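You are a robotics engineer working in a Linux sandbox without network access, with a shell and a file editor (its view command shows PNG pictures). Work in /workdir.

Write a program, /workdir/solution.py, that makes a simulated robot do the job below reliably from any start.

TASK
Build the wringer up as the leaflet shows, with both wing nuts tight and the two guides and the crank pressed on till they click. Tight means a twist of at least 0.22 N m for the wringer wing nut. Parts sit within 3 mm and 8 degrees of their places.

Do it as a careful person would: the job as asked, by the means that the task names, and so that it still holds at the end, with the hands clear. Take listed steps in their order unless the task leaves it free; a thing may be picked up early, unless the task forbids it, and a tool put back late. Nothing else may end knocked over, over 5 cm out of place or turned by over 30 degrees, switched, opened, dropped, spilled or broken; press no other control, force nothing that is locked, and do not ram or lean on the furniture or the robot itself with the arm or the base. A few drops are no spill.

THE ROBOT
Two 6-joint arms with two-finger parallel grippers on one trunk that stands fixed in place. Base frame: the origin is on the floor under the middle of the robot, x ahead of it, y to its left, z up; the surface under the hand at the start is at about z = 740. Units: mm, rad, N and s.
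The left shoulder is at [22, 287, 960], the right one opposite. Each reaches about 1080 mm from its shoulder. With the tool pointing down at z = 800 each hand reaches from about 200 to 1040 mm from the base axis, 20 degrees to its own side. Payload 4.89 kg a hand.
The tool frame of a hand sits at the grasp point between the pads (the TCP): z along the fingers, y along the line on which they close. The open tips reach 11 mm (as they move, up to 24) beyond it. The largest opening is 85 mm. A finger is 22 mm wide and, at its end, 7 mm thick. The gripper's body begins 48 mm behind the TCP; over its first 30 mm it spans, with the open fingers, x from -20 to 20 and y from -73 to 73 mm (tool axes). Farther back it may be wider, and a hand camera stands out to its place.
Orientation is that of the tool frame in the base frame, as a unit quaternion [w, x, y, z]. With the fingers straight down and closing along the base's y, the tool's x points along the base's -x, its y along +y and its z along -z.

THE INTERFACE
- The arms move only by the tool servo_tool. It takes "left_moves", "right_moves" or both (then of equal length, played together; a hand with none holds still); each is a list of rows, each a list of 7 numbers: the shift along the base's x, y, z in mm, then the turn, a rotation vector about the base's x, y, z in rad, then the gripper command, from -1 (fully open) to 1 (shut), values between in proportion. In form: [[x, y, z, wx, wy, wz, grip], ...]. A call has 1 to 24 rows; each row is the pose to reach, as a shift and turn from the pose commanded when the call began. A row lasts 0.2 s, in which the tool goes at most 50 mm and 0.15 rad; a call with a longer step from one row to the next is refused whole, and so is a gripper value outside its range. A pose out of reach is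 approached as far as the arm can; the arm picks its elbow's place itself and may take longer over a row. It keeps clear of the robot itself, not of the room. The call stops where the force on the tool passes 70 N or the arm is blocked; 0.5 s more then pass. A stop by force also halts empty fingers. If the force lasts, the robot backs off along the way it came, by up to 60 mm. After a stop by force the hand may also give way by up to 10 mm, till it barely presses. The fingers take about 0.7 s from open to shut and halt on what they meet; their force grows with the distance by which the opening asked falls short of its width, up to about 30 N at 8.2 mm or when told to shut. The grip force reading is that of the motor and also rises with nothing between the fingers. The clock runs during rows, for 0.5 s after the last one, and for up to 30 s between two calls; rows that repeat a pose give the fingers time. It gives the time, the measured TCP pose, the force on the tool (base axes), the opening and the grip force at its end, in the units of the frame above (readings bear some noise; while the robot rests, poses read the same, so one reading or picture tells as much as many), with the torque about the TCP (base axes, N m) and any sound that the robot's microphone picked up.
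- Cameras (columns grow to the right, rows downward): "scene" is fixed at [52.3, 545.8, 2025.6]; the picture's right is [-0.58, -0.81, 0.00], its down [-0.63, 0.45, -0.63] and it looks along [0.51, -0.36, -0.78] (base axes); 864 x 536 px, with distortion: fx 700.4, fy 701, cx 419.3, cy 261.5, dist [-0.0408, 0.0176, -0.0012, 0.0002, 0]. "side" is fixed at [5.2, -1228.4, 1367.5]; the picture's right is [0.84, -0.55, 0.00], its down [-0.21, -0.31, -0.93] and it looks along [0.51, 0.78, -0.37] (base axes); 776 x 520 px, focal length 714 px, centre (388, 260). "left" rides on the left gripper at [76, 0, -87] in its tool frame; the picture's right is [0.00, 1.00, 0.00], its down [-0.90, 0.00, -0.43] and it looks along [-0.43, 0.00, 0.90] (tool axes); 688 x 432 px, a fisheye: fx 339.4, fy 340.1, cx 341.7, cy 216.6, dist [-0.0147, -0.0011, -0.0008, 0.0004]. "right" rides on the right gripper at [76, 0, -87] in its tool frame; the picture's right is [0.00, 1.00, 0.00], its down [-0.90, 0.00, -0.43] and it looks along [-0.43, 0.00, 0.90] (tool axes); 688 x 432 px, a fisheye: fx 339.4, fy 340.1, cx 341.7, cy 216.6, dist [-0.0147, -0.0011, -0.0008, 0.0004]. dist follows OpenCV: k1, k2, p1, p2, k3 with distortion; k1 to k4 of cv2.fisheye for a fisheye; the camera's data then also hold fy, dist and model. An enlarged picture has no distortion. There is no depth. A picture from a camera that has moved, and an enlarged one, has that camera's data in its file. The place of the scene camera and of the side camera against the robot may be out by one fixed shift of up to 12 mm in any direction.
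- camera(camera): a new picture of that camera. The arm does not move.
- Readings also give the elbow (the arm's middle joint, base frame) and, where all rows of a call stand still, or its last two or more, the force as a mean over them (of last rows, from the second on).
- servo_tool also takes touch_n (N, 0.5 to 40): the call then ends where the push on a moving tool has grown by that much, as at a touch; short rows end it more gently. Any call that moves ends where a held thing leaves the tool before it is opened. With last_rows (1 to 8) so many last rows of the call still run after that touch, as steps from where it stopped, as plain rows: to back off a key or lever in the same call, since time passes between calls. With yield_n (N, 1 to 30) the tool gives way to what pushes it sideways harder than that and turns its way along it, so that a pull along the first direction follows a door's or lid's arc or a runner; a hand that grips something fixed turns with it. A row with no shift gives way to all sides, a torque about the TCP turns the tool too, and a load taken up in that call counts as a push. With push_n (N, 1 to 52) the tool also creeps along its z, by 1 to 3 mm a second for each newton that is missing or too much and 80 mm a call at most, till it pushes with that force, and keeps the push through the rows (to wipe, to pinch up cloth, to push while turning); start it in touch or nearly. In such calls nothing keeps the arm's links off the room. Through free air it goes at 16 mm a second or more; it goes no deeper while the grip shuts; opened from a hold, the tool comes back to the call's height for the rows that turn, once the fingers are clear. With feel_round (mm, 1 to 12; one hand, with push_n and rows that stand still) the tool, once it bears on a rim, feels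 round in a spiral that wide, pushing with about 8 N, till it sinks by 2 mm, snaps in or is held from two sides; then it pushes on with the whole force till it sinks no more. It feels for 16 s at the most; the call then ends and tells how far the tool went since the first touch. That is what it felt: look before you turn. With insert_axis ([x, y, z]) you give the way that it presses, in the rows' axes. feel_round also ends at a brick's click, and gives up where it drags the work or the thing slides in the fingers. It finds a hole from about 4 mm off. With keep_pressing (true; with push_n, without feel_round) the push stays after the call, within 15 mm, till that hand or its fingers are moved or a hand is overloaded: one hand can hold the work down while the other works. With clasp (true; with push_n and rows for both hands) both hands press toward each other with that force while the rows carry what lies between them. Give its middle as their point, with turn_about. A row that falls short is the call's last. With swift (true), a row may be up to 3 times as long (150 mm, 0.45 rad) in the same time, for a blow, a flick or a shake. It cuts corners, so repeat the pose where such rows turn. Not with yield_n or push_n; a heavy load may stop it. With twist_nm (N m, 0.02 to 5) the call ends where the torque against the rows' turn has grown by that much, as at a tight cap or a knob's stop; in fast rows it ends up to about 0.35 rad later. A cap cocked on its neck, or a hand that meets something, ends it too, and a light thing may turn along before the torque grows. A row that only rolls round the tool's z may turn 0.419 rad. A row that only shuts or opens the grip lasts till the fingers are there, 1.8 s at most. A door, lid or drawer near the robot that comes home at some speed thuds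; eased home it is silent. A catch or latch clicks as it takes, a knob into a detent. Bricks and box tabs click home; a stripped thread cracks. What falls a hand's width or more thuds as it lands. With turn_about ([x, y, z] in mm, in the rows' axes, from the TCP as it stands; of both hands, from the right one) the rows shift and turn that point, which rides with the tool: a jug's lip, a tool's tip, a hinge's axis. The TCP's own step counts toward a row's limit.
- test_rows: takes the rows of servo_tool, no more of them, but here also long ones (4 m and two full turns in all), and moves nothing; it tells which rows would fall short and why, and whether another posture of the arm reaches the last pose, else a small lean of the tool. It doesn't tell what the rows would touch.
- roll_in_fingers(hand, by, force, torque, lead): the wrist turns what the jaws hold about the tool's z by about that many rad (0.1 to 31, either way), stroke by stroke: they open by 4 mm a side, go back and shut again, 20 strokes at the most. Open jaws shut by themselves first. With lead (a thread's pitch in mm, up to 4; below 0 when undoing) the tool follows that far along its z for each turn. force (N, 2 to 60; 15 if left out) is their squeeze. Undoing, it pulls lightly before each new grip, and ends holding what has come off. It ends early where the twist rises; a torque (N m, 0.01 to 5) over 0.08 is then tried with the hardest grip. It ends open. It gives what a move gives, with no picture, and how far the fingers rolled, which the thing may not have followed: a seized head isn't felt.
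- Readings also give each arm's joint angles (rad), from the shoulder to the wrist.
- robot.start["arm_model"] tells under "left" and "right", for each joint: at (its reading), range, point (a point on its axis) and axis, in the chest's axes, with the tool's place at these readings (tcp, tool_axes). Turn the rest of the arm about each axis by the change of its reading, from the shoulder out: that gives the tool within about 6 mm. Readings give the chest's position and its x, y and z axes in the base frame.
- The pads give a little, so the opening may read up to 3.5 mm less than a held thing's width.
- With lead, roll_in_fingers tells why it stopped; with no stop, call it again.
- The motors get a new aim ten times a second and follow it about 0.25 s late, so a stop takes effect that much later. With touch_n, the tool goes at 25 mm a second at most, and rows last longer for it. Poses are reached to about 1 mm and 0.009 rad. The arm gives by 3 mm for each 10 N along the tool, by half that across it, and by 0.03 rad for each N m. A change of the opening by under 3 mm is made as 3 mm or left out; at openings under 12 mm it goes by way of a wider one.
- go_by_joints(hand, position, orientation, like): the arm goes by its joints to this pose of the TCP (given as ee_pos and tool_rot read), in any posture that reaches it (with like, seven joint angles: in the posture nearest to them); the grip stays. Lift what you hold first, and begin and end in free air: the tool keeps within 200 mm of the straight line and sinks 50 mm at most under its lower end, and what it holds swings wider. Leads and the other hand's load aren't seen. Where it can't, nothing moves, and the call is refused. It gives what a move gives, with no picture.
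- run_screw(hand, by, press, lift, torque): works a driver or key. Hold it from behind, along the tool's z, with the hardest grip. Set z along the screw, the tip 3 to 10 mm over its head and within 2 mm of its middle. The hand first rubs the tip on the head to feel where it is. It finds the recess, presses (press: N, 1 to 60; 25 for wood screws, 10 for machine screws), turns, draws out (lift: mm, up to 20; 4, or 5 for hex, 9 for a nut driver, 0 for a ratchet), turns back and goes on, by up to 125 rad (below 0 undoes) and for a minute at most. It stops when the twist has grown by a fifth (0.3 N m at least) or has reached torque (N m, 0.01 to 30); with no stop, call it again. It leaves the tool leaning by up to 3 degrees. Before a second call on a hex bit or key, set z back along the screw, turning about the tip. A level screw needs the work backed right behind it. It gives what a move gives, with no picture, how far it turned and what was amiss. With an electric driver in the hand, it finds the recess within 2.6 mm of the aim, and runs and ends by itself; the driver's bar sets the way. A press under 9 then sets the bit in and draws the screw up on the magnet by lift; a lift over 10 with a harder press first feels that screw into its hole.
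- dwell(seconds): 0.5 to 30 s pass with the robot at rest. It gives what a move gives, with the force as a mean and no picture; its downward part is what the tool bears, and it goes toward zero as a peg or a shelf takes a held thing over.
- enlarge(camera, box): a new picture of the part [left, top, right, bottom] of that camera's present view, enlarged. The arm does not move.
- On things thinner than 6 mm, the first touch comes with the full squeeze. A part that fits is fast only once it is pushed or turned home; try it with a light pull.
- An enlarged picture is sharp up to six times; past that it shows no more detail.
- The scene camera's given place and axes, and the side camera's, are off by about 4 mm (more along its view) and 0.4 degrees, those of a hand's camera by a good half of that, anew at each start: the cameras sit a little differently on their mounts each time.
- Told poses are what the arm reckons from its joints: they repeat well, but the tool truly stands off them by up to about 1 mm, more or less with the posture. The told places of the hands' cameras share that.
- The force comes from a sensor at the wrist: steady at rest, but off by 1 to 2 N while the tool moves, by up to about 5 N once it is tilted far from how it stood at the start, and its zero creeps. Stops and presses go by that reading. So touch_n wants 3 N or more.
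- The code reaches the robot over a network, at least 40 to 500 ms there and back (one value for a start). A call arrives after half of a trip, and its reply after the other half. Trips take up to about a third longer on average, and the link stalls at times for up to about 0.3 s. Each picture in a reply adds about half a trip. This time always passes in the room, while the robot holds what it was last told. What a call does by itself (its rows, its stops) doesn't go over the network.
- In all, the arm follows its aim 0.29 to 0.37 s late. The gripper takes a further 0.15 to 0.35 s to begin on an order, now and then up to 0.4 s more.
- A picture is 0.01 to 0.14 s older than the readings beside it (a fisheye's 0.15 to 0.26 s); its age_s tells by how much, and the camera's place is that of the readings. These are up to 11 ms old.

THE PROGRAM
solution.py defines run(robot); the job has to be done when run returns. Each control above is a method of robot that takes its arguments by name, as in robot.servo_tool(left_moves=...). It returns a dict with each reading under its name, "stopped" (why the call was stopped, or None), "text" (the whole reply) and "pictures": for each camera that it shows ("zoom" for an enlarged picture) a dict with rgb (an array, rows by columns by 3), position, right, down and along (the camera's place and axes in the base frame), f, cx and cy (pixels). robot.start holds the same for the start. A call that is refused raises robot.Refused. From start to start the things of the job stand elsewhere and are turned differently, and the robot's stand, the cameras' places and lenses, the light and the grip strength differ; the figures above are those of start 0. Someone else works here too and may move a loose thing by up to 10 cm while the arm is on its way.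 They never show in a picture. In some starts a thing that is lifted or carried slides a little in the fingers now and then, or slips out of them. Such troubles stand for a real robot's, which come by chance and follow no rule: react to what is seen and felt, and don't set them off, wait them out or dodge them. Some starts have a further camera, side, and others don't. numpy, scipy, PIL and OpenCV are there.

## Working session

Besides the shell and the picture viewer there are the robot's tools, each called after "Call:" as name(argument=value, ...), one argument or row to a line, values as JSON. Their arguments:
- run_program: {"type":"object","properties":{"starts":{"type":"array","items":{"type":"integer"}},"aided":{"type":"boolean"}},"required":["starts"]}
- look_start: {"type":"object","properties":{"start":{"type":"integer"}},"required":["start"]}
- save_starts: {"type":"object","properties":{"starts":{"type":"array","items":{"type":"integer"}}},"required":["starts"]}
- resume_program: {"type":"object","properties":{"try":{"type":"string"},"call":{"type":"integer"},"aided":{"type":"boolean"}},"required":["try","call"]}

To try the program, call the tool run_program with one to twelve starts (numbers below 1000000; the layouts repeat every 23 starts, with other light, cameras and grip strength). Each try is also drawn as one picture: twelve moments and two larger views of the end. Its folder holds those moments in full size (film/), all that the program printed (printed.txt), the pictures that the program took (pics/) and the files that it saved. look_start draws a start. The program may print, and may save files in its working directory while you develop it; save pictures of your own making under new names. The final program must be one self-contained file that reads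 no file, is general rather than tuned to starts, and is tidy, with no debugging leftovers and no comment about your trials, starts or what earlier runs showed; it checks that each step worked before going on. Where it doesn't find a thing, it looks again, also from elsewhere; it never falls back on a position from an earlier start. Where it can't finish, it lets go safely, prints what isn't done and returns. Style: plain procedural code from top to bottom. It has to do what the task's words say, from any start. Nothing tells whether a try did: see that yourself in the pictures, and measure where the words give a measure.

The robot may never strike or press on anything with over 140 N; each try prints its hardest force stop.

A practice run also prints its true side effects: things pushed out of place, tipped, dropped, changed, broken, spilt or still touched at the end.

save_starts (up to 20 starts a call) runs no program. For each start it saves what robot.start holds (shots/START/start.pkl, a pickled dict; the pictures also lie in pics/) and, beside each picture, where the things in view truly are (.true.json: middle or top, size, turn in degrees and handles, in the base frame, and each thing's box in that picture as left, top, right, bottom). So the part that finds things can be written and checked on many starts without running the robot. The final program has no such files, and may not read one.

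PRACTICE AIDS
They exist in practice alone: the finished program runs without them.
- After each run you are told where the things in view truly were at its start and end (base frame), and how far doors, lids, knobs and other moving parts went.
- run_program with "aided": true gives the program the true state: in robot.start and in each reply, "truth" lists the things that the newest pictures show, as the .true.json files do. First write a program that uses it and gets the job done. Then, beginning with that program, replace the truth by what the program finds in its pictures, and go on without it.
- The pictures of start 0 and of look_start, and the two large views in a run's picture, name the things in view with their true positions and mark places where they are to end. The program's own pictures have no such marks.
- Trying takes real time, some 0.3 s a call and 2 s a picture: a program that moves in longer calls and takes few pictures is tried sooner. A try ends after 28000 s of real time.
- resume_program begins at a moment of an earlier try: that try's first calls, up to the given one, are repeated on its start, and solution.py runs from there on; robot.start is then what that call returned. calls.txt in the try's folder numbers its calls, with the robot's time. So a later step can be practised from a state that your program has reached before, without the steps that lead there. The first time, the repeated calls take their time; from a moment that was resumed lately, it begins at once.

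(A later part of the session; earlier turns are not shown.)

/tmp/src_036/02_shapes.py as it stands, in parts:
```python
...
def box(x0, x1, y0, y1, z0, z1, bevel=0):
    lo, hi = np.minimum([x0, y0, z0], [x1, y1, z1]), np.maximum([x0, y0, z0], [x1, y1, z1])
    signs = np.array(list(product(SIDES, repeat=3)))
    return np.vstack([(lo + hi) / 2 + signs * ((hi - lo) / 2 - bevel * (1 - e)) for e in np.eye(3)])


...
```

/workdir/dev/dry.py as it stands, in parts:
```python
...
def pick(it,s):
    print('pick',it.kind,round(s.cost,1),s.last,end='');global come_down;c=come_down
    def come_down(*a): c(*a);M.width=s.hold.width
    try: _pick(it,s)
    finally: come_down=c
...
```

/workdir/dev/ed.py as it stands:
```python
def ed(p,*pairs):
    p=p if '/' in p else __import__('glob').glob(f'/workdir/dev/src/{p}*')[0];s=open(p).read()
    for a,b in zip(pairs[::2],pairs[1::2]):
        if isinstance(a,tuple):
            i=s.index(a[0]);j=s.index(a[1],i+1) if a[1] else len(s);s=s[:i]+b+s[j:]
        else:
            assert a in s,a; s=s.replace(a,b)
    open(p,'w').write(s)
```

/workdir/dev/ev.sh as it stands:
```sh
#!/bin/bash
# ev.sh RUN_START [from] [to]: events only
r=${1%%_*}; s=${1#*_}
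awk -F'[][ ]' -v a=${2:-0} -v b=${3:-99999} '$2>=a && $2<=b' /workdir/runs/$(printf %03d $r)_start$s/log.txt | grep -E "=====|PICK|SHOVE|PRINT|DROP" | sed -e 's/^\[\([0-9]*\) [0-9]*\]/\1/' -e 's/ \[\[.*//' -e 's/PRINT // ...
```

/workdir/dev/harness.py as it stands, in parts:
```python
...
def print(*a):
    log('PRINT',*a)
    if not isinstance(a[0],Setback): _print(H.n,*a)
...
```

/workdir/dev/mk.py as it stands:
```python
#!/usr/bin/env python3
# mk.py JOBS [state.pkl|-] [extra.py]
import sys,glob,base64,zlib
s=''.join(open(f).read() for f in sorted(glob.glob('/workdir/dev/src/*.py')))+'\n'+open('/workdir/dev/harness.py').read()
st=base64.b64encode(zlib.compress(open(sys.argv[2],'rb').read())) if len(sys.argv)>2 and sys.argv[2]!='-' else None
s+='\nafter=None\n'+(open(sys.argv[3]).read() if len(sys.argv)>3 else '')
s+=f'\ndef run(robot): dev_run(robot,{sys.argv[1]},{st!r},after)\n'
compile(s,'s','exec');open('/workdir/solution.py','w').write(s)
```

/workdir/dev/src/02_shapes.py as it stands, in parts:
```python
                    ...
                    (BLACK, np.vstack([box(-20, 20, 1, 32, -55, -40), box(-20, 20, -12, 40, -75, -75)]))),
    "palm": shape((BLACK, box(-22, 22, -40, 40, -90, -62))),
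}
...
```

View /workdir/pics/m1.png

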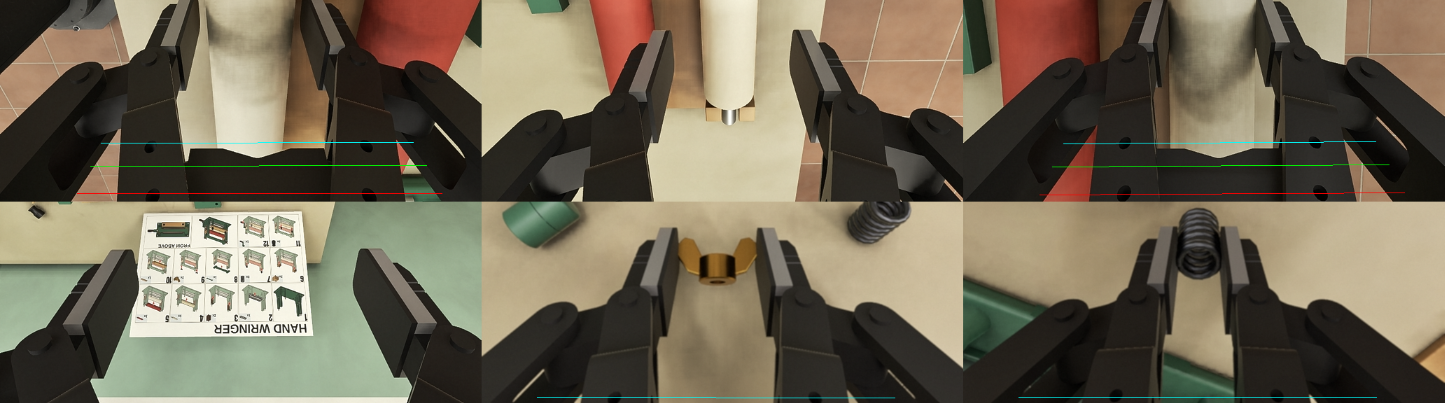

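```bash
cd /workdir/dev; python3 - <<'E'
from ed import ed
ed('02','box(-22, 22, -40, 40, -90, -62)','box(-22, 22, -40, 40, -90, -54)')
s=open('dry.py').read().replace("print('pick',it.kind,","print('ROUGH'*s.rough+'pick',it.kind,");open('dry.py','w').write(s)
E
seq 0 19 | OMP_NUM_THREADS=1 timeout 560 xargs -P2 -I{} sh -c 'python3 dry.py {} > /tmp/dry{}.txt 2>&1'; for i in $(seq 0 19); do echo "$i picks $(grep -c 'pick ' /tmp/dry$i.txt) $(grep -v '^     from\|^pick' /tmp/dry$i.txt | cut -c1-40 | tr '\n' ';')"; done
```

```text
0 picks 23 shove guide;shove guide;361 calls 4.2370123863220215;
1 picks 23 353 calls 4.150574684143066;
2 picks 23 shove feed board;368 calls 4.424014091491699;
3 picks 22 shove wing nut;335 calls 3.77665114402771;
4 picks 23 369 calls 4.492459774017334;
5 picks 23 353 calls 4.052817344665527;
6 picks 21 310 calls 3.4802167415618896;
7 picks 24 367 calls 4.507499694824219;
8 picks 23 shove wing nut;shove wing nut;shove wing nut;394 calls 5.15722918510437;
9 picks 23 355 calls 4.5386834144592285;
10 picks 22 362 calls 4.801255464553833;
11 picks 25 390 calls 5.1348536014556885;
12 picks 24 366 calls 4.369173288345337;
13 picks 23 339 calls 4.040725231170654;
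14 picks 24 369 calls 4.4263410568237305;
15 picks 23 335 calls 3.941420078277588;
16 picks 25 shove wing nut;367 calls 4.374651670455933;
17 picks 25 355 calls 4.028763294219971;
18 picks 22 348 calls 4.3702332973480225;
19 picks 23 343 calls 4.24989652633667;
```

```bash
cd /workdir/dev; ./mk.py 'range(16)' && echo built; sed -n 1,25p p1.py
```

```text
built
from tl import *
import time,pickle
world.table_z=740;world.surveyed=True
world.arms=[Record(name=h,side=s,base=np.array([60,420*s,960.]),load=None) for h,s in(('left',1),('right',-1))]
def setup(i):
    its=[thing(*true_pose(t)) for t in layout(i)]
    for t in its:
        if 'roller' not in t.kind: t.pose[2,3]+=740-apply(t.pose,SHAPES[t.kind].corners)[:,2].min()
    fy=[t for t in its if t.kind=='red roller'][0].pose[1,3]-330
    world.frame=thing('frame',shift(850,fy,740));world.table=np.array([[575,fy-650],[1190,fy+710]])
    world.things=[world.frame,thing('rack',shift(695,fy+330,740)),thing('leaflet',shift(1075,fy+400,740))]+its
if __name__=='__main__':
  for i in map(int,sys.argv[1:]):
    setup(i);o=[];t0=time.time()
    for job in list_jobs():
        c=[t for t in world.things if t.kind==job.kind and not t.fitted]
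        P=[(plan(t,job,[u for u in world.things if u is not t]),t) for t in c]
        p,t=min(P,key=lambda a:a[0].cost if a[0] else 1e9)
        o.append(job.kind[:4]+':'+('NONE' if not p else f'{p.cost:.1f}'+''.join(('LR'[c[0]] if k%2==0 else '>')+f'{np.degrees(np.arccos(min(1,-T[2,2]))):.0f}' for k,(c,T) in enumerate(zip(p.chain,p.tools)))))
        t.pose=job.seat;t.fitted=True
    print(i,int(world.frame.pose[1,3]),round(time.time()-t0),*o,flush=True)
```

Call:
run_program(
  starts=[150,151,152,153,154,155,156,157,161,163,169,192],
)

```text
start 150: the program ran to its end; ended at 1647 s after 693 calls; force stops 0; side effects: none; picture: runs/037_start150/film.png
truly, at the start (base frame, mm): drip trough middle [653.0, -145.0, 752.0], turned -90.0 degrees; forked axle block middle [788.0, -560.0, 768.0], turned -10.0 degrees; forked axle block middle [711.0, -582.0, 768.0], turned 113.0 degrees; cream driven roller middle [658.0, 216.0, 766.0], turned 180.0 degrees; red top roller middle [732.0, 230.0, 766.0], turned 0.0 degrees; pale pressure block middle [743.0, -77.0, 760.0], turned -5.0 degrees; pale pressure block middle [638.0, -417.0, 760.0], turned 9.0 degrees; steel coil spring middle [594.0, -158.0, 756.0], turned 64.0 degrees; steel coil spring middle [857.0, -291.0, 756.0], turned -51.0 degrees; green top yoke middle [908.0, 224.0, 746.0], turned -95.0 degrees; beech feed board middle [1009.0, 89.0, 746.0], turned -97.0 degrees; wringer wing nut middle [721.0, -284.0, 748.0], turned 146.0 degrees; wringer wing nut middle [756.0, -206.0, 748.0], turned -28.0 degrees; black cloth guide middle [943.0, -282.0, 751.0], turned -63.0 degrees; black cloth guide middle [712.0, -439.0, 751.0], turned -135.0 degrees; wringer crank middle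 [934.0, -381.0, 753.0], turned 28.0 degrees
truly, at the end (base frame, mm): drip trough middle [850.0, -100.0, 764.0], turned -90.0 degrees; forked axle block middle [850.0, -218.0, 849.0], turned 90.0 degrees; forked axle block middle [850.0, 20.0, 849.0], turned 90.0 degrees; cream driven roller middle [850.0, -112.0, 835.0], turned 180.0 degrees; red top roller middle [851.0, -98.0, 875.0], turned 0.0 degrees; pale pressure block middle [850.0, -219.0, 901.0], turned -90.0 degrees; pale pressure block middle [850.0, 19.0, 901.0], turned 90.0 degrees; steel coil spring middle [848.0, 20.0, 926.0], turned 112.0 degrees; steel coil spring middle [849.0, -218.0, 926.0], turned -110.0 degrees; green top yoke middle [850.0, -101.0, 950.0], turned -90.0 degrees; beech feed board middle [794.0, -100.0, 844.0], turned 90.0 degrees; wringer wing nut middle [827.0, 19.0, 965.0], turned 46.0 degrees; wringer wing nut middle [873.0, -219.0, 965.0], turned -1.0 degrees; black cloth guide middle [794.0, -15.0, 867.0], turned -54.0 degrees; black cloth guide middle [794.0, -185.0, 867.0], turned -89.0 degrees; wringer crank middle [850.0, -284.0, 802.0], turned 179.0 degrees
693 real 1453 cpu 84

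start 151: the program ran to its end; ended at 1534 s after 601 calls; force stops 0; side effects: none; picture: runs/037_start151/film.png
truly, at the start (base frame, mm): drip trough middle [649.0, -89.0, 752.0], turned -92.0 degrees; forked axle block middle [686.0, -409.0, 768.0], turned 140.0 degrees; forked axle block middle [759.0, -552.0, 768.0], turned 86.0 degrees; cream driven roller middle [658.0, 166.0, 766.0], turned 180.0 degrees; red top roller middle [732.0, 180.0, 766.0], turned 0.0 degrees; pale pressure block middle [943.0, -163.0, 760.0], turned -159.0 degrees; pale pressure block middle [664.0, -322.0, 760.0], turned -71.0 degrees; steel coil spring middle [645.0, -234.0, 756.0], turned 118.0 degrees; steel coil spring middle [787.0, -617.0, 756.0], turned -31.0 degrees; green top yoke middle [829.0, 248.0, 746.0], turned -88.0 degrees; beech feed board middle [957.0, 192.0, 746.0], turned 110.0 degrees; wringer wing nut middle [915.0, -413.0, 748.0], turned 14.0 degrees; wringer wing nut middle [940.0, -329.0, 748.0], turned 175.0 degrees; black cloth guide middle [1000.0, -541.0, 751.0], turned -70.0 degrees; black cloth guide middle [669.0, -673.0, 751.0], turned 60.0 degrees; wringer crank middle [817.0, -376.0, 753.0], turned -18.0 degrees
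truly, at the end (base frame, mm): drip trough middle [850.0, -150.0, 764.0], turned -90.0 degrees; forked axle block middle [850.0, -268.0, 849.0], turned 90.0 degrees; forked axle block middle [850.0, -30.0, 849.0], turned 90.0 degrees; cream driven roller middle [850.0, -162.0, 835.0], turned 180.0 degrees; red top roller middle [851.0, -148.0, 875.0], turned 0.0 degrees; pale pressure block middle [850.0, -269.0, 901.0], turned -90.0 degrees; pale pressure block middle [849.0, -31.0, 901.0], turned -90.0 degrees; steel coil spring middle [849.0, -31.0, 926.0], turned 112.0 degrees; steel coil spring middle [849.0, -269.0, 926.0], turned 2.0 degrees; green top yoke middle [850.0, -151.0, 950.0], turned 90.0 degrees; beech feed board middle [794.0, -150.0, 844.0], turned 90.0 degrees; wringer wing nut middle [873.0, -269.0, 965.0], turned 173.0 degrees; wringer wing nut middle [827.0, -31.0, 965.0], turned 108.0 degrees; black cloth guide middle [794.0, -235.0, 867.0], turned -81.0 degrees; black cloth guide middle [794.0, -65.0, 867.0], turned -45.0 degrees; wringer crank middle [850.0, -334.0, 802.0], turned 179.0 degrees
601 real 1359 cpu 77

start 152: the program ran to its end; ended at 1987 s after 767 calls; force stops 0; side effects: none; picture: runs/037_start152/film.png
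truly, at the start (base frame, mm): drip trough middle [731.0, -68.0, 752.0], turned 97.0 degrees; forked axle block middle [649.0, -78.0, 768.0], turned 165.0 degrees; forked axle block middle [674.0, -208.0, 768.0], turned 73.0 degrees; cream driven roller middle [658.0, 266.0, 766.0], turned 180.0 degrees; red top roller middle [732.0, 280.0, 766.0], turned 0.0 degrees; pale pressure block middle [966.0, -107.0, 760.0], turned 83.0 degrees; pale pressure block middle [689.0, -282.0, 760.0], turned 18.0 degrees; steel coil spring middle [922.0, -196.0, 756.0], turned 177.0 degrees; steel coil spring middle [877.0, -281.0, 756.0], turned -174.0 degrees; green top yoke middle [844.0, 279.0, 746.0], turned -85.0 degrees; beech feed board middle [952.0, 259.0, 746.0], turned 94.0 degrees; wringer wing nut middle [746.0, -468.0, 748.0], turned -123.0 degrees; wringer wing nut middle [705.0, -375.0, 748.0], turned -115.0 degrees; black cloth guide middle [1117.0, -312.0, 751.0], turned -87.0 degrees; black cloth guide middle [999.0, -376.0, 751.0], turned -60.0 degrees; wringer crank middle [901.0, -365.0, 753.0], turned -14.0 degrees
truly, at the end (base frame, mm): drip trough middle [851.0, -51.0, 764.0], turned -90.0 degrees; forked axle block middle [850.0, -168.0, 849.0], turned 90.0 degrees; forked axle block middle [850.0, 70.0, 849.0], turned 90.0 degrees; cream driven roller middle [850.0, -62.0, 835.0], turned 180.0 degrees; red top roller middle [851.0, -48.0, 875.0], turned 0.0 degrees; pale pressure block middle [850.0, -169.0, 901.0], turned 90.0 degrees; pale pressure block middle [850.0, 69.0, 901.0], turned 90.0 degrees; steel coil spring middle [848.0, 69.0, 926.0], turned 67.0 degrees; steel coil spring middle [849.0, -168.0, 926.0], turned 68.0 degrees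; green top yoke middle [850.0, -50.0, 950.0], turned 90.0 degrees; beech feed board middle [794.0, -50.0, 844.0], turned 90.0 degrees; wringer wing nut middle [827.0, 69.0, 965.0], turned -107.0 degrees; wringer wing nut middle [873.0, -169.0, 965.0], turned -125.0 degrees; black cloth guide middle [794.0, -135.0, 867.0], turned -127.0 degrees; black cloth guide middle [794.0, 35.0, 867.0], turned -29.0 degrees; wringer crank middle [851.0, -234.0, 802.0], turned 1.0 degrees
767 real 1755 cpu 151

start 153: the program ran to its end; ended at 1640 s after 618 calls; force stops 0; side effects: none; picture: runs/037_start153/film.png
truly, at the start (base frame, mm): drip trough middle [675.0, -103.0, 752.0], turned 57.0 degrees; forked axle block middle [1025.0, -282.0, 768.0], turned 110.0 degrees; forked axle block middle [828.0, -660.0, 768.0], turned 131.0 degrees; cream driven roller middle [658.0, 166.0, 766.0], turned 180.0 degrees; red top roller middle [732.0, 180.0, 766.0], turned 0.0 degrees; pale pressure block middle [722.0, -626.0, 760.0], turned 177.0 degrees; pale pressure block middle [830.0, -346.0, 760.0], turned -179.0 degrees; steel coil spring middle [633.0, -456.0, 756.0], turned -81.0 degrees; steel coil spring middle [1005.0, -518.0, 756.0], turned 139.0 degrees; green top yoke middle [845.0, 144.0, 746.0], turned -90.0 degrees; beech feed board middle [976.0, 7.0, 746.0], turned 101.0 degrees; wringer wing nut middle [762.0, -304.0, 748.0], turned 24.0 degrees; wringer wing nut middle [927.0, -269.0, 748.0], turned -48.0 degrees; black cloth guide middle [776.0, -365.0, 751.0], turned -78.0 degrees; black cloth guide middle [919.0, -381.0, 751.0], turned 75.0 degrees; wringer crank middle [845.0, -489.0, 753.0], turned -11.0 degrees
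truly, at the end (base frame, mm): drip trough middle [850.0, -150.0, 764.0], turned 90.0 degrees; forked axle block middle [850.0, -269.0, 849.0], turned 90.0 degrees; forked axle block middle [850.0, -30.0, 849.0], turned 90.0 degrees; cream driven roller middle [851.0, -162.0, 835.0], turned -180.0 degrees; red top roller middle [851.0, -149.0, 875.0], turned 0.0 degrees; pale pressure block middle [850.0, -31.0, 901.0], turned -90.0 degrees; pale pressure block middle [850.0, -269.0, 901.0], turned 90.0 degrees; steel coil spring middle [848.0, -30.0, 926.0], turned -66.0 degrees; steel coil spring middle [848.0, -269.0, 926.0], turned 158.0 degrees; green top yoke middle [850.0, -149.0, 950.0], turned -90.0 degrees; beech feed board middle [794.0, -150.0, 844.0], turned 90.0 degrees; wringer wing nut middle [873.0, -269.0, 965.0], turned 4.0 degrees; wringer wing nut middle [827.0, -31.0, 965.0], turned 136.0 degrees; black cloth guide middle [794.0, -65.0, 867.0], turned -32.0 degrees; black cloth guide middle [794.0, -235.0, 867.0], turned -64.0 degrees; wringer crank middle [850.0, -334.0, 802.0], turned 179.0 degrees
618 real 1413 cpu 79

start 154: the program ran to its end; ended at 1734 s after 683 calls; force stops 0; side effects: none; picture: runs/037_start154/film.png
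truly, at the start (base frame, mm): drip trough middle [687.0, -96.0, 752.0], turned 122.0 degrees; forked axle block middle [862.0, -529.0, 768.0], turned -1.0 degrees; forked axle block middle [778.0, -358.0, 768.0], turned -159.0 degrees; cream driven roller middle [658.0, 166.0, 766.0], turned 180.0 degrees; red top roller middle [732.0, 180.0, 766.0], turned 0.0 degrees; pale pressure block middle [710.0, -426.0, 760.0], turned 95.0 degrees; pale pressure block middle [732.0, -562.0, 760.0], turned 121.0 degrees; steel coil spring middle [822.0, -635.0, 756.0], turned 155.0 degrees; steel coil spring middle [1053.0, -274.0, 756.0], turned -93.0 degrees; green top yoke middle [842.0, 170.0, 746.0], turned -104.0 degrees; beech feed board middle [973.0, -108.0, 746.0], turned 77.0 degrees; wringer wing nut middle [661.0, -230.0, 748.0], turned -75.0 degrees; wringer wing nut middle [926.0, -257.0, 748.0], turned 105.0 degrees; black cloth guide middle [944.0, -549.0, 751.0], turned -67.0 degrees; black cloth guide middle [983.0, -366.0, 751.0], turned -29.0 degrees; wringer crank middle [879.0, -424.0, 753.0], turned 1.0 degrees
truly, at the end (base frame, mm): drip trough middle [850.0, -150.0, 764.0], turned -90.0 degrees; forked axle block middle [850.0, -268.0, 849.0], turned 90.0 degrees; forked axle block middle [850.0, -30.0, 849.0], turned -90.0 degrees; cream driven roller middle [850.0, -162.0, 835.0], turned 180.0 degrees; red top roller middle [851.0, -149.0, 875.0], turned 0.0 degrees; pale pressure block middle [850.0, -31.0, 901.0], turned 90.0 degrees; pale pressure block middle [850.0, -269.0, 901.0], turned 90.0 degrees; steel coil spring middle [849.0, -30.0, 926.0], turned 178.0 degrees; steel coil spring middle [848.0, -268.0, 926.0], turned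 -134.0 degrees; green top yoke middle [851.0, -151.0, 950.0], turned -90.0 degrees; beech feed board middle [794.0, -150.0, 844.0], turned 90.0 degrees; wringer wing nut middle [873.0, -269.0, 965.0], turned -122.0 degrees; wringer wing nut middle [827.0, -31.0, 965.0], turned 89.0 degrees; black cloth guide middle [794.0, -65.0, 867.0], turned -36.0 degrees; black cloth guide middle [794.0, -235.0, 867.0], turned -155.0 degrees; wringer crank middle [850.0, -334.0, 802.0], turned 179.0 degrees
683 real 1506 cpu 118

start 155: the program ran to its end; ended at 3686 s after 1541 calls; force stops 0; side effects: none; picture: runs/037_start155/film.png
truly, at the start (base frame, mm): drip trough middle [716.0, -162.0, 752.0], turned -78.0 degrees; forked axle block middle [980.0, -244.0, 768.0], turned -87.0 degrees; forked axle block middle [665.0, -414.0, 768.0], turned -159.0 degrees; cream driven roller middle [658.0, 216.0, 766.0], turned 180.0 degrees; red top roller middle [732.0, 230.0, 766.0], turned 0.0 degrees; pale pressure block middle [761.0, -469.0, 760.0], turned -83.0 degrees; pale pressure block middle [672.0, -331.0, 760.0], turned -178.0 degrees; steel coil spring middle [920.0, -218.0, 756.0], turned 59.0 degrees; steel coil spring middle [812.0, -380.0, 756.0], turned 5.0 degrees; green top yoke middle [878.0, 222.0, 746.0], turned -89.0 degrees; beech feed board middle [998.0, 267.0, 746.0], turned -107.0 degrees; wringer wing nut middle [940.0, -477.0, 748.0], turned 116.0 degrees; wringer wing nut middle [862.0, -521.0, 748.0], turned 107.0 degrees; black cloth guide middle [1036.0, -544.0, 751.0], turned 96.0 degrees; black cloth guide middle [886.0, -290.0, 751.0], turned -83.0 degrees; wringer crank middle [935.0, -385.0, 753.0],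 turned -1.0 degrees
truly, at the end (base frame, mm): drip trough middle [850.0, -100.0, 764.0], turned 90.0 degrees; forked axle block middle [850.0, -218.0, 849.0], turned 90.0 degrees; forked axle block middle [850.0, 19.0, 850.0], turned -91.0 degrees; cream driven roller middle [688.0, 192.0, 777.0], turned 7.0 degrees; red top roller middle [734.0, 230.0, 766.0], turned 180.0 degrees; pale pressure block middle [761.0, -469.0, 760.0], turned -83.0 degrees; pale pressure block middle [672.0, -331.0, 760.0], turned -178.0 degrees; steel coil spring middle [920.0, -218.0, 756.0], turned 59.0 degrees; steel coil spring middle [812.0, -389.0, 756.0], turned 1.0 degrees; green top yoke middle [878.0, 222.0, 746.0], turned -89.0 degrees; beech feed board middle [998.0, 267.0, 746.0], turned -107.0 degrees; wringer wing nut middle [940.0, -477.0, 748.0], turned 116.0 degrees; wringer wing nut middle [862.0, -521.0, 748.0], turned 107.0 degrees; black cloth guide middle [1036.0, -544.0, 751.0], turned 96.0 degrees; black cloth guide middle [886.0, -290.0, 751.0], turned -83.0 degrees; wringer crank middle [935.0, -385.0, 753.0], turned -1.0 degrees
1531 FAILED 3 cream roller
1541 real 3533 cpu 175

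start 156: the program ran to its end; ended at 1943 s after 668 calls; force stops 0; side effects: none; picture: runs/037_start156/film.png
truly, at the start (base frame, mm): drip trough middle [681.0, -46.0, 752.0], turned -70.0 degrees; forked axle block middle [718.0, -183.0, 768.0], turned 123.0 degrees; forked axle block middle [654.0, -483.0, 768.0], turned -74.0 degrees; cream driven roller middle [658.0, 366.0, 766.0], turned 180.0 degrees; red top roller middle [732.0, 380.0, 766.0], turned 0.0 degrees; pale pressure block middle [685.0, 171.0, 760.0], turned -84.0 degrees; pale pressure block middle [871.0, -150.0, 760.0], turned 114.0 degrees; steel coil spring middle [675.0, -406.0, 756.0], turned -16.0 degrees; steel coil spring middle [997.0, -285.0, 756.0], turned 171.0 degrees; green top yoke middle [815.0, 341.0, 746.0], turned -94.0 degrees; beech feed board middle [955.0, 417.0, 746.0], turned 124.0 degrees; wringer wing nut middle [739.0, -327.0, 748.0], turned 24.0 degrees; wringer wing nut middle [713.0, -246.0, 748.0], turned -159.0 degrees; black cloth guide middle [800.0, -287.0, 751.0], turned 132.0 degrees; black cloth guide middle [800.0, -372.0, 751.0], turned 56.0 degrees; wringer crank middle [978.0, -190.0, 753.0], turned -21.0 degrees
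truly, at the end (base frame, mm): drip trough middle [850.0, 50.0, 764.0], turned 90.0 degrees; forked axle block middle [850.0, 170.0, 849.0], turned 90.0 degrees; forked axle block middle [850.0, -68.0, 849.0], turned -90.0 degrees; cream driven roller middle [850.0, 38.0, 835.0], turned 180.0 degrees; red top roller middle [851.0, 52.0, 875.0], turned 180.0 degrees; pale pressure block middle [850.0, 169.0, 901.0], turned -90.0 degrees; pale pressure block middle [850.0, -69.0, 901.0], turned 90.0 degrees; steel coil spring middle [848.0, 169.0, 926.0], turned 47.0 degrees; steel coil spring middle [848.0, -68.0, 926.0], turned 155.0 degrees; green top yoke middle [849.0, 51.0, 950.0], turned 90.0 degrees; beech feed board middle [794.0, 50.0, 844.0], turned 90.0 degrees; wringer wing nut middle [873.0, -69.0, 965.0], turned -127.0 degrees; wringer wing nut middle [827.0, 169.0, 965.0], turned 72.0 degrees; black cloth guide middle [794.0, -35.0, 867.0], turned -59.0 degrees; black cloth guide middle [794.0, 135.0, 867.0], turned -45.0 degrees; wringer crank middle [850.0, -134.0, 802.0], turned 179.0 degrees
668 real 1564 cpu 78

start 157: the program ran to its end; ended at 2426 s after 958 calls; force stops 0; side effects: none; picture: runs/037_start157/film.png
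truly, at the start (base frame, mm): drip trough middle [674.0, -29.0, 752.0], turned 35.0 degrees; forked axle block middle [1008.0, -246.0, 768.0], turned -95.0 degrees; forked axle block middle [702.0, -402.0, 768.0], turned 38.0 degrees; cream driven roller middle [658.0, 216.0, 766.0], turned 180.0 degrees; red top roller middle [732.0, 230.0, 766.0], turned 0.0 degrees; pale pressure block middle [701.0, -266.0, 760.0], turned -155.0 degrees; pale pressure block middle [1045.0, -436.0, 760.0], turned -54.0 degrees; steel coil spring middle [635.0, -246.0, 756.0], turned 32.0 degrees; steel coil spring middle [642.0, -297.0, 756.0], turned 53.0 degrees; green top yoke middle [866.0, 307.0, 746.0], turned -77.0 degrees; beech feed board middle [1013.0, -111.0, 746.0], turned -129.0 degrees; wringer wing nut middle [639.0, -346.0, 748.0], turned -40.0 degrees; wringer wing nut middle [668.0, -146.0, 748.0], turned 84.0 degrees; black cloth guide middle [915.0, -292.0, 751.0], turned 61.0 degrees; black cloth guide middle [834.0, -426.0, 751.0], turned -134.0 degrees; wringer crank middle [824.0, -307.0, 753.0], turned -10.0 degrees
truly, at the end (base frame, mm): drip trough middle [850.0, -100.0, 764.0], turned 90.0 degrees; forked axle block middle [850.0, -219.0, 849.0], turned -90.0 degrees; forked axle block middle [850.0, 19.0, 849.0], turned 90.0 degrees; cream driven roller middle [851.0, -113.0, 835.0], turned -180.0 degrees; red top roller middle [849.0, -101.0, 875.0], turned 0.0 degrees; pale pressure block middle [849.0, 19.0, 901.0], turned -90.0 degrees; pale pressure block middle [850.0, -219.0, 901.0], turned -90.0 degrees; steel coil spring middle [849.0, -219.0, 926.0], turned 24.0 degrees; steel coil spring middle [849.0, 19.0, 926.0], turned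 98.0 degrees; green top yoke middle [850.0, -99.0, 950.0], turned -90.0 degrees; beech feed board middle [1013.0, -111.0, 746.0], turned -129.0 degrees; wringer wing nut middle [827.0, 19.0, 965.0], turned -174.0 degrees; wringer wing nut middle [850.0, -63.0, 763.0], turned -131.0 degrees; black cloth guide middle [915.0, -292.0, 751.0], turned 61.0 degrees; black cloth guide middle [834.0, -426.0, 751.0], turned -134.0 degrees; wringer crank middle [824.0, -307.0, 753.0], turned -10.0 degrees
956 FAILED 11 wing nut
958 real 1822 cpu 107

start 161: the program ran to its end; ended at 1488 s after 637 calls; force stops 0; side effects: none; picture: runs/037_start161/film.png
truly, at the start (base frame, mm): drip trough middle [661.0, -141.0, 752.0], turned -128.0 degrees; forked axle block middle [623.0, -443.0, 768.0], turned -36.0 degrees; forked axle block middle [736.0, -375.0, 768.0], turned -90.0 degrees; cream driven roller middle [658.0, 216.0, 766.0], turned 180.0 degrees; red top roller middle [732.0, 230.0, 766.0], turned 0.0 degrees; pale pressure block middle [650.0, -588.0, 760.0], turned 0.0 degrees; pale pressure block middle [640.0, -296.0, 760.0], turned 146.0 degrees; steel coil spring middle [838.0, -505.0, 756.0], turned -66.0 degrees; steel coil spring middle [736.0, -609.0, 756.0], turned 119.0 degrees; green top yoke middle [855.0, 189.0, 746.0], turned -100.0 degrees; beech feed board middle [973.0, 87.0, 746.0], turned -90.0 degrees; wringer wing nut middle [721.0, -486.0, 748.0], turned -129.0 degrees; wringer wing nut middle [704.0, -268.0, 748.0], turned 29.0 degrees; black cloth guide middle [1088.0, -178.0, 751.0], turned 150.0 degrees; black cloth guide middle [871.0, -576.0, 751.0], turned 166.0 degrees; wringer crank middle [836.0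, -311.0, 753.0], turned 17.0 degrees
truly, at the end (base frame, mm): drip trough middle [850.0, -100.0, 764.0], turned -90.0 degrees; forked axle block middle [850.0, -219.0, 849.0], turned -90.0 degrees; forked axle block middle [851.0, 20.0, 849.0], turned -90.0 degrees; cream driven roller middle [851.0, -112.0, 835.0], turned 180.0 degrees; red top roller middle [851.0, -99.0, 875.0], turned 0.0 degrees; pale pressure block middle [850.0, -219.0, 901.0], turned 90.0 degrees; pale pressure block middle [850.0, 19.0, 901.0], turned 90.0 degrees; steel coil spring middle [848.0, -219.0, 926.0], turned -46.0 degrees; steel coil spring middle [849.0, 19.0, 926.0], turned 157.0 degrees; green top yoke middle [850.0, -100.0, 950.0], turned -90.0 degrees; beech feed board middle [794.0, -100.0, 844.0], turned 90.0 degrees; wringer wing nut middle [873.0, -219.0, 965.0], turned 173.0 degrees; wringer wing nut middle [827.0, 19.0, 965.0], turned -145.0 degrees; black cloth guide middle [794.0, -15.0, 867.0], turned -168.0 degrees; black cloth guide middle [794.0, -185.0, 867.0], turned -76.0 degrees; wringer crank middle [850.0, -284.0, 802.0], turned 179.0 degrees
637 real 1311 cpu 83

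start 163: the program ran to its end; ended at 1772 s after 667 calls; force stops 0; side effects: none; picture: runs/037_start163/film.png
truly, at the start (base frame, mm): drip trough middle [684.0, 78.0, 752.0], turned 38.0 degrees; forked axle block middle [719.0, -336.0, 768.0], turned -113.0 degrees; forked axle block middle [735.0, -487.0, 768.0], turned 105.0 degrees; cream driven roller middle [658.0, 316.0, 766.0], turned 180.0 degrees; red top roller middle [732.0, 330.0, 766.0], turned 0.0 degrees; pale pressure block middle [964.0, -488.0, 760.0], turned -32.0 degrees; pale pressure block middle [751.0, -113.0, 760.0], turned 13.0 degrees; steel coil spring middle [689.0, -255.0, 756.0], turned -175.0 degrees; steel coil spring middle [780.0, -239.0, 756.0], turned -78.0 degrees; green top yoke middle [884.0, 406.0, 746.0], turned 110.0 degrees; beech feed board middle [1030.0, 88.0, 746.0], turned -161.0 degrees; wringer wing nut middle [938.0, -344.0, 748.0], turned -109.0 degrees; wringer wing nut middle [621.0, -186.0, 748.0], turned 158.0 degrees; black cloth guide middle [1019.0, -159.0, 751.0], turned -110.0 degrees; black cloth guide middle [896.0, -330.0, 751.0], turned -94.0 degrees; wringer crank middle [875.0, -203.0, 753.0], turned 16.0 degrees
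truly, at the end (base frame, mm): drip trough middle [850.0, 0.0, 764.0], turned 90.0 degrees; forked axle block middle [851.0, 120.0, 849.0], turned -90.0 degrees; forked axle block middle [851.0, -118.0, 849.0], turned 90.0 degrees; cream driven roller middle [851.0, -12.0, 835.0], turned 180.0 degrees; red top roller middle [851.0, 1.0, 875.0], turned 180.0 degrees; pale pressure block middle [850.0, 119.0, 901.0], turned -90.0 degrees; pale pressure block middle [850.0, -119.0, 901.0], turned -90.0 degrees; steel coil spring middle [849.0, 119.0, 926.0], turned -132.0 degrees; steel coil spring middle [849.0, -119.0, 926.0], turned -79.0 degrees; green top yoke middle [850.0, 1.0, 950.0], turned 90.0 degrees; beech feed board middle [794.0, 0.0, 844.0], turned 90.0 degrees; wringer wing nut middle [873.0, -119.0, 965.0], turned 152.0 degrees; wringer wing nut middle [827.0, 119.0, 965.0], turned -112.0 degrees; black cloth guide middle [794.0, -85.0, 867.0], turned 164.0 degrees; black cloth guide middle [794.0, 85.0, 867.0], turned -45.0 degrees; wringer crank middle [851.0, -184.0, 802.0], turned 178.0 degrees
667 real 1500 cpu 101

start 169: the program ran to its end; ended at 1636 s after 664 calls; force stops 0; side effects: none; picture: runs/037_start169/film.png
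truly, at the start (base frame, mm): drip trough middle [695.0, 385.0, 752.0], turned -71.0 degrees; forked axle block middle [715.0, 158.0, 768.0], turned 103.0 degrees; forked axle block middle [646.0, -81.0, 768.0], turned -8.0 degrees; cream driven roller middle [658.0, 666.0, 766.0], turned 180.0 degrees; red top roller middle [732.0, 680.0, 766.0], turned 0.0 degrees; pale pressure block middle [741.0, -45.0, 760.0], turned -39.0 degrees; pale pressure block middle [935.0, 412.0, 760.0], turned -22.0 degrees; steel coil spring middle [733.0, 100.0, 756.0], turned -131.0 degrees; steel coil spring middle [631.0, 18.0, 756.0], turned -139.0 degrees; green top yoke middle [812.0, 664.0, 746.0], turned -87.0 degrees; beech feed board middle [904.0, 781.0, 746.0], turned 82.0 degrees; wringer wing nut middle [1020.0, 295.0, 748.0], turned -134.0 degrees; wringer wing nut middle [1016.0, -15.0, 748.0], turned 70.0 degrees; black cloth guide middle [640.0, 246.0, 751.0], turned 47.0 degrees; black cloth guide middle [781.0, 81.0, 751.0], turned 155.0 degrees; wringer crank middle [896.0, 97.0, 753.0], turned -27.0 degrees
truly, at the end (base frame, mm): drip trough middle [850.0, 350.0, 764.0], turned 90.0 degrees; forked axle block middle [850.0, 470.0, 849.0], turned 90.0 degrees; forked axle block middle [850.0, 232.0, 849.0], turned 90.0 degrees; cream driven roller middle [850.0, 338.0, 835.0], turned 180.0 degrees; red top roller middle [849.0, 352.0, 875.0], turned 0.0 degrees; pale pressure block middle [850.0, 231.0, 901.0], turned -90.0 degrees; pale pressure block middle [850.0, 470.0, 901.0], turned -90.0 degrees; steel coil spring middle [851.0, 231.0, 926.0], turned -111.0 degrees; steel coil spring middle [850.0, 469.0, 926.0], turned -114.0 degrees; green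 top yoke middle [851.0, 350.0, 950.0], turned -90.0 degrees; beech feed board middle [794.0, 351.0, 844.0], turned 90.0 degrees; wringer wing nut middle [827.0, 469.0, 965.0], turned 63.0 degrees; wringer wing nut middle [873.0, 231.0, 965.0], turned 69.0 degrees; black cloth guide middle [794.0, 265.0, 867.0], turned 166.0 degrees; black cloth guide middle [794.0, 435.0, 867.0], turned 164.0 degrees; wringer crank middle [850.0, 166.0, 802.0], turned 179.0 degrees
664 real 1442 cpu 125

start 192: the program ran to its end; ended at 1672 s after 691 calls; force stops 0; side effects: none; picture: runs/037_start192/film.png
truly, at the start (base frame, mm): drip trough middle [695.0, 385.0, 752.0], turned -71.0 degrees; forked axle block middle [715.0, 158.0, 768.0], turned 103.0 degrees; forked axle block middle [646.0, -81.0, 768.0], turned -8.0 degrees; cream driven roller middle [658.0, 666.0, 766.0], turned 180.0 degrees; red top roller middle [732.0, 680.0, 766.0], turned 0.0 degrees; pale pressure block middle [741.0, -45.0, 760.0], turned -39.0 degrees; pale pressure block middle [935.0, 412.0, 760.0], turned -22.0 degrees; steel coil spring middle [733.0, 100.0, 756.0], turned -131.0 degrees; steel coil spring middle [631.0, 18.0, 756.0], turned -139.0 degrees; green top yoke middle [812.0, 664.0, 746.0], turned -87.0 degrees; beech feed board middle [904.0, 781.0, 746.0], turned 82.0 degrees; wringer wing nut middle [1020.0, 295.0, 748.0], turned -134.0 degrees; wringer wing nut middle [1016.0, -15.0, 748.0], turned 70.0 degrees; black cloth guide middle [640.0, 246.0, 751.0], turned 47.0 degrees; black cloth guide middle [781.0, 81.0, 751.0], turned 155.0 degrees; wringer crank middle [896.0, 97.0, 753.0], turned -27.0 degrees
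truly, at the end (base frame, mm): drip trough middle [850.0, 350.0, 764.0], turned 90.0 degrees; forked axle block middle [850.0, 470.0, 849.0], turned 90.0 degrees; forked axle block middle [850.0, 232.0, 849.0], turned 90.0 degrees; cream driven roller middle [851.0, 338.0, 835.0], turned -180.0 degrees; red top roller middle [851.0, 352.0, 875.0], turned 0.0 degrees; pale pressure block middle [850.0, 231.0, 901.0], turned -90.0 degrees; pale pressure block middle [850.0, 469.0, 901.0], turned -90.0 degrees; steel coil spring middle [848.0, 231.0, 926.0], turned -113.0 degrees; steel coil spring middle [848.0, 469.0, 926.0], turned -113.0 degrees; green top yoke middle [850.0, 350.0, 950.0], turned -90.0 degrees; beech feed board middle [794.0, 349.0, 844.0], turned 90.0 degrees; wringer wing nut middle [827.0, 469.0, 965.0], turned 66.0 degrees; wringer wing nut middle [873.0, 231.0, 965.0], turned 73.0 degrees; black cloth guide middle [794.0, 265.0, 867.0], turned 165.0 degrees; black cloth guide middle [794.0, 435.0, 867.0], turned 165.0 degrees; wringer crank middle [851.0, 166.0, 802.0], turned 28.0 degrees
691 real 1436 cpu 95
```

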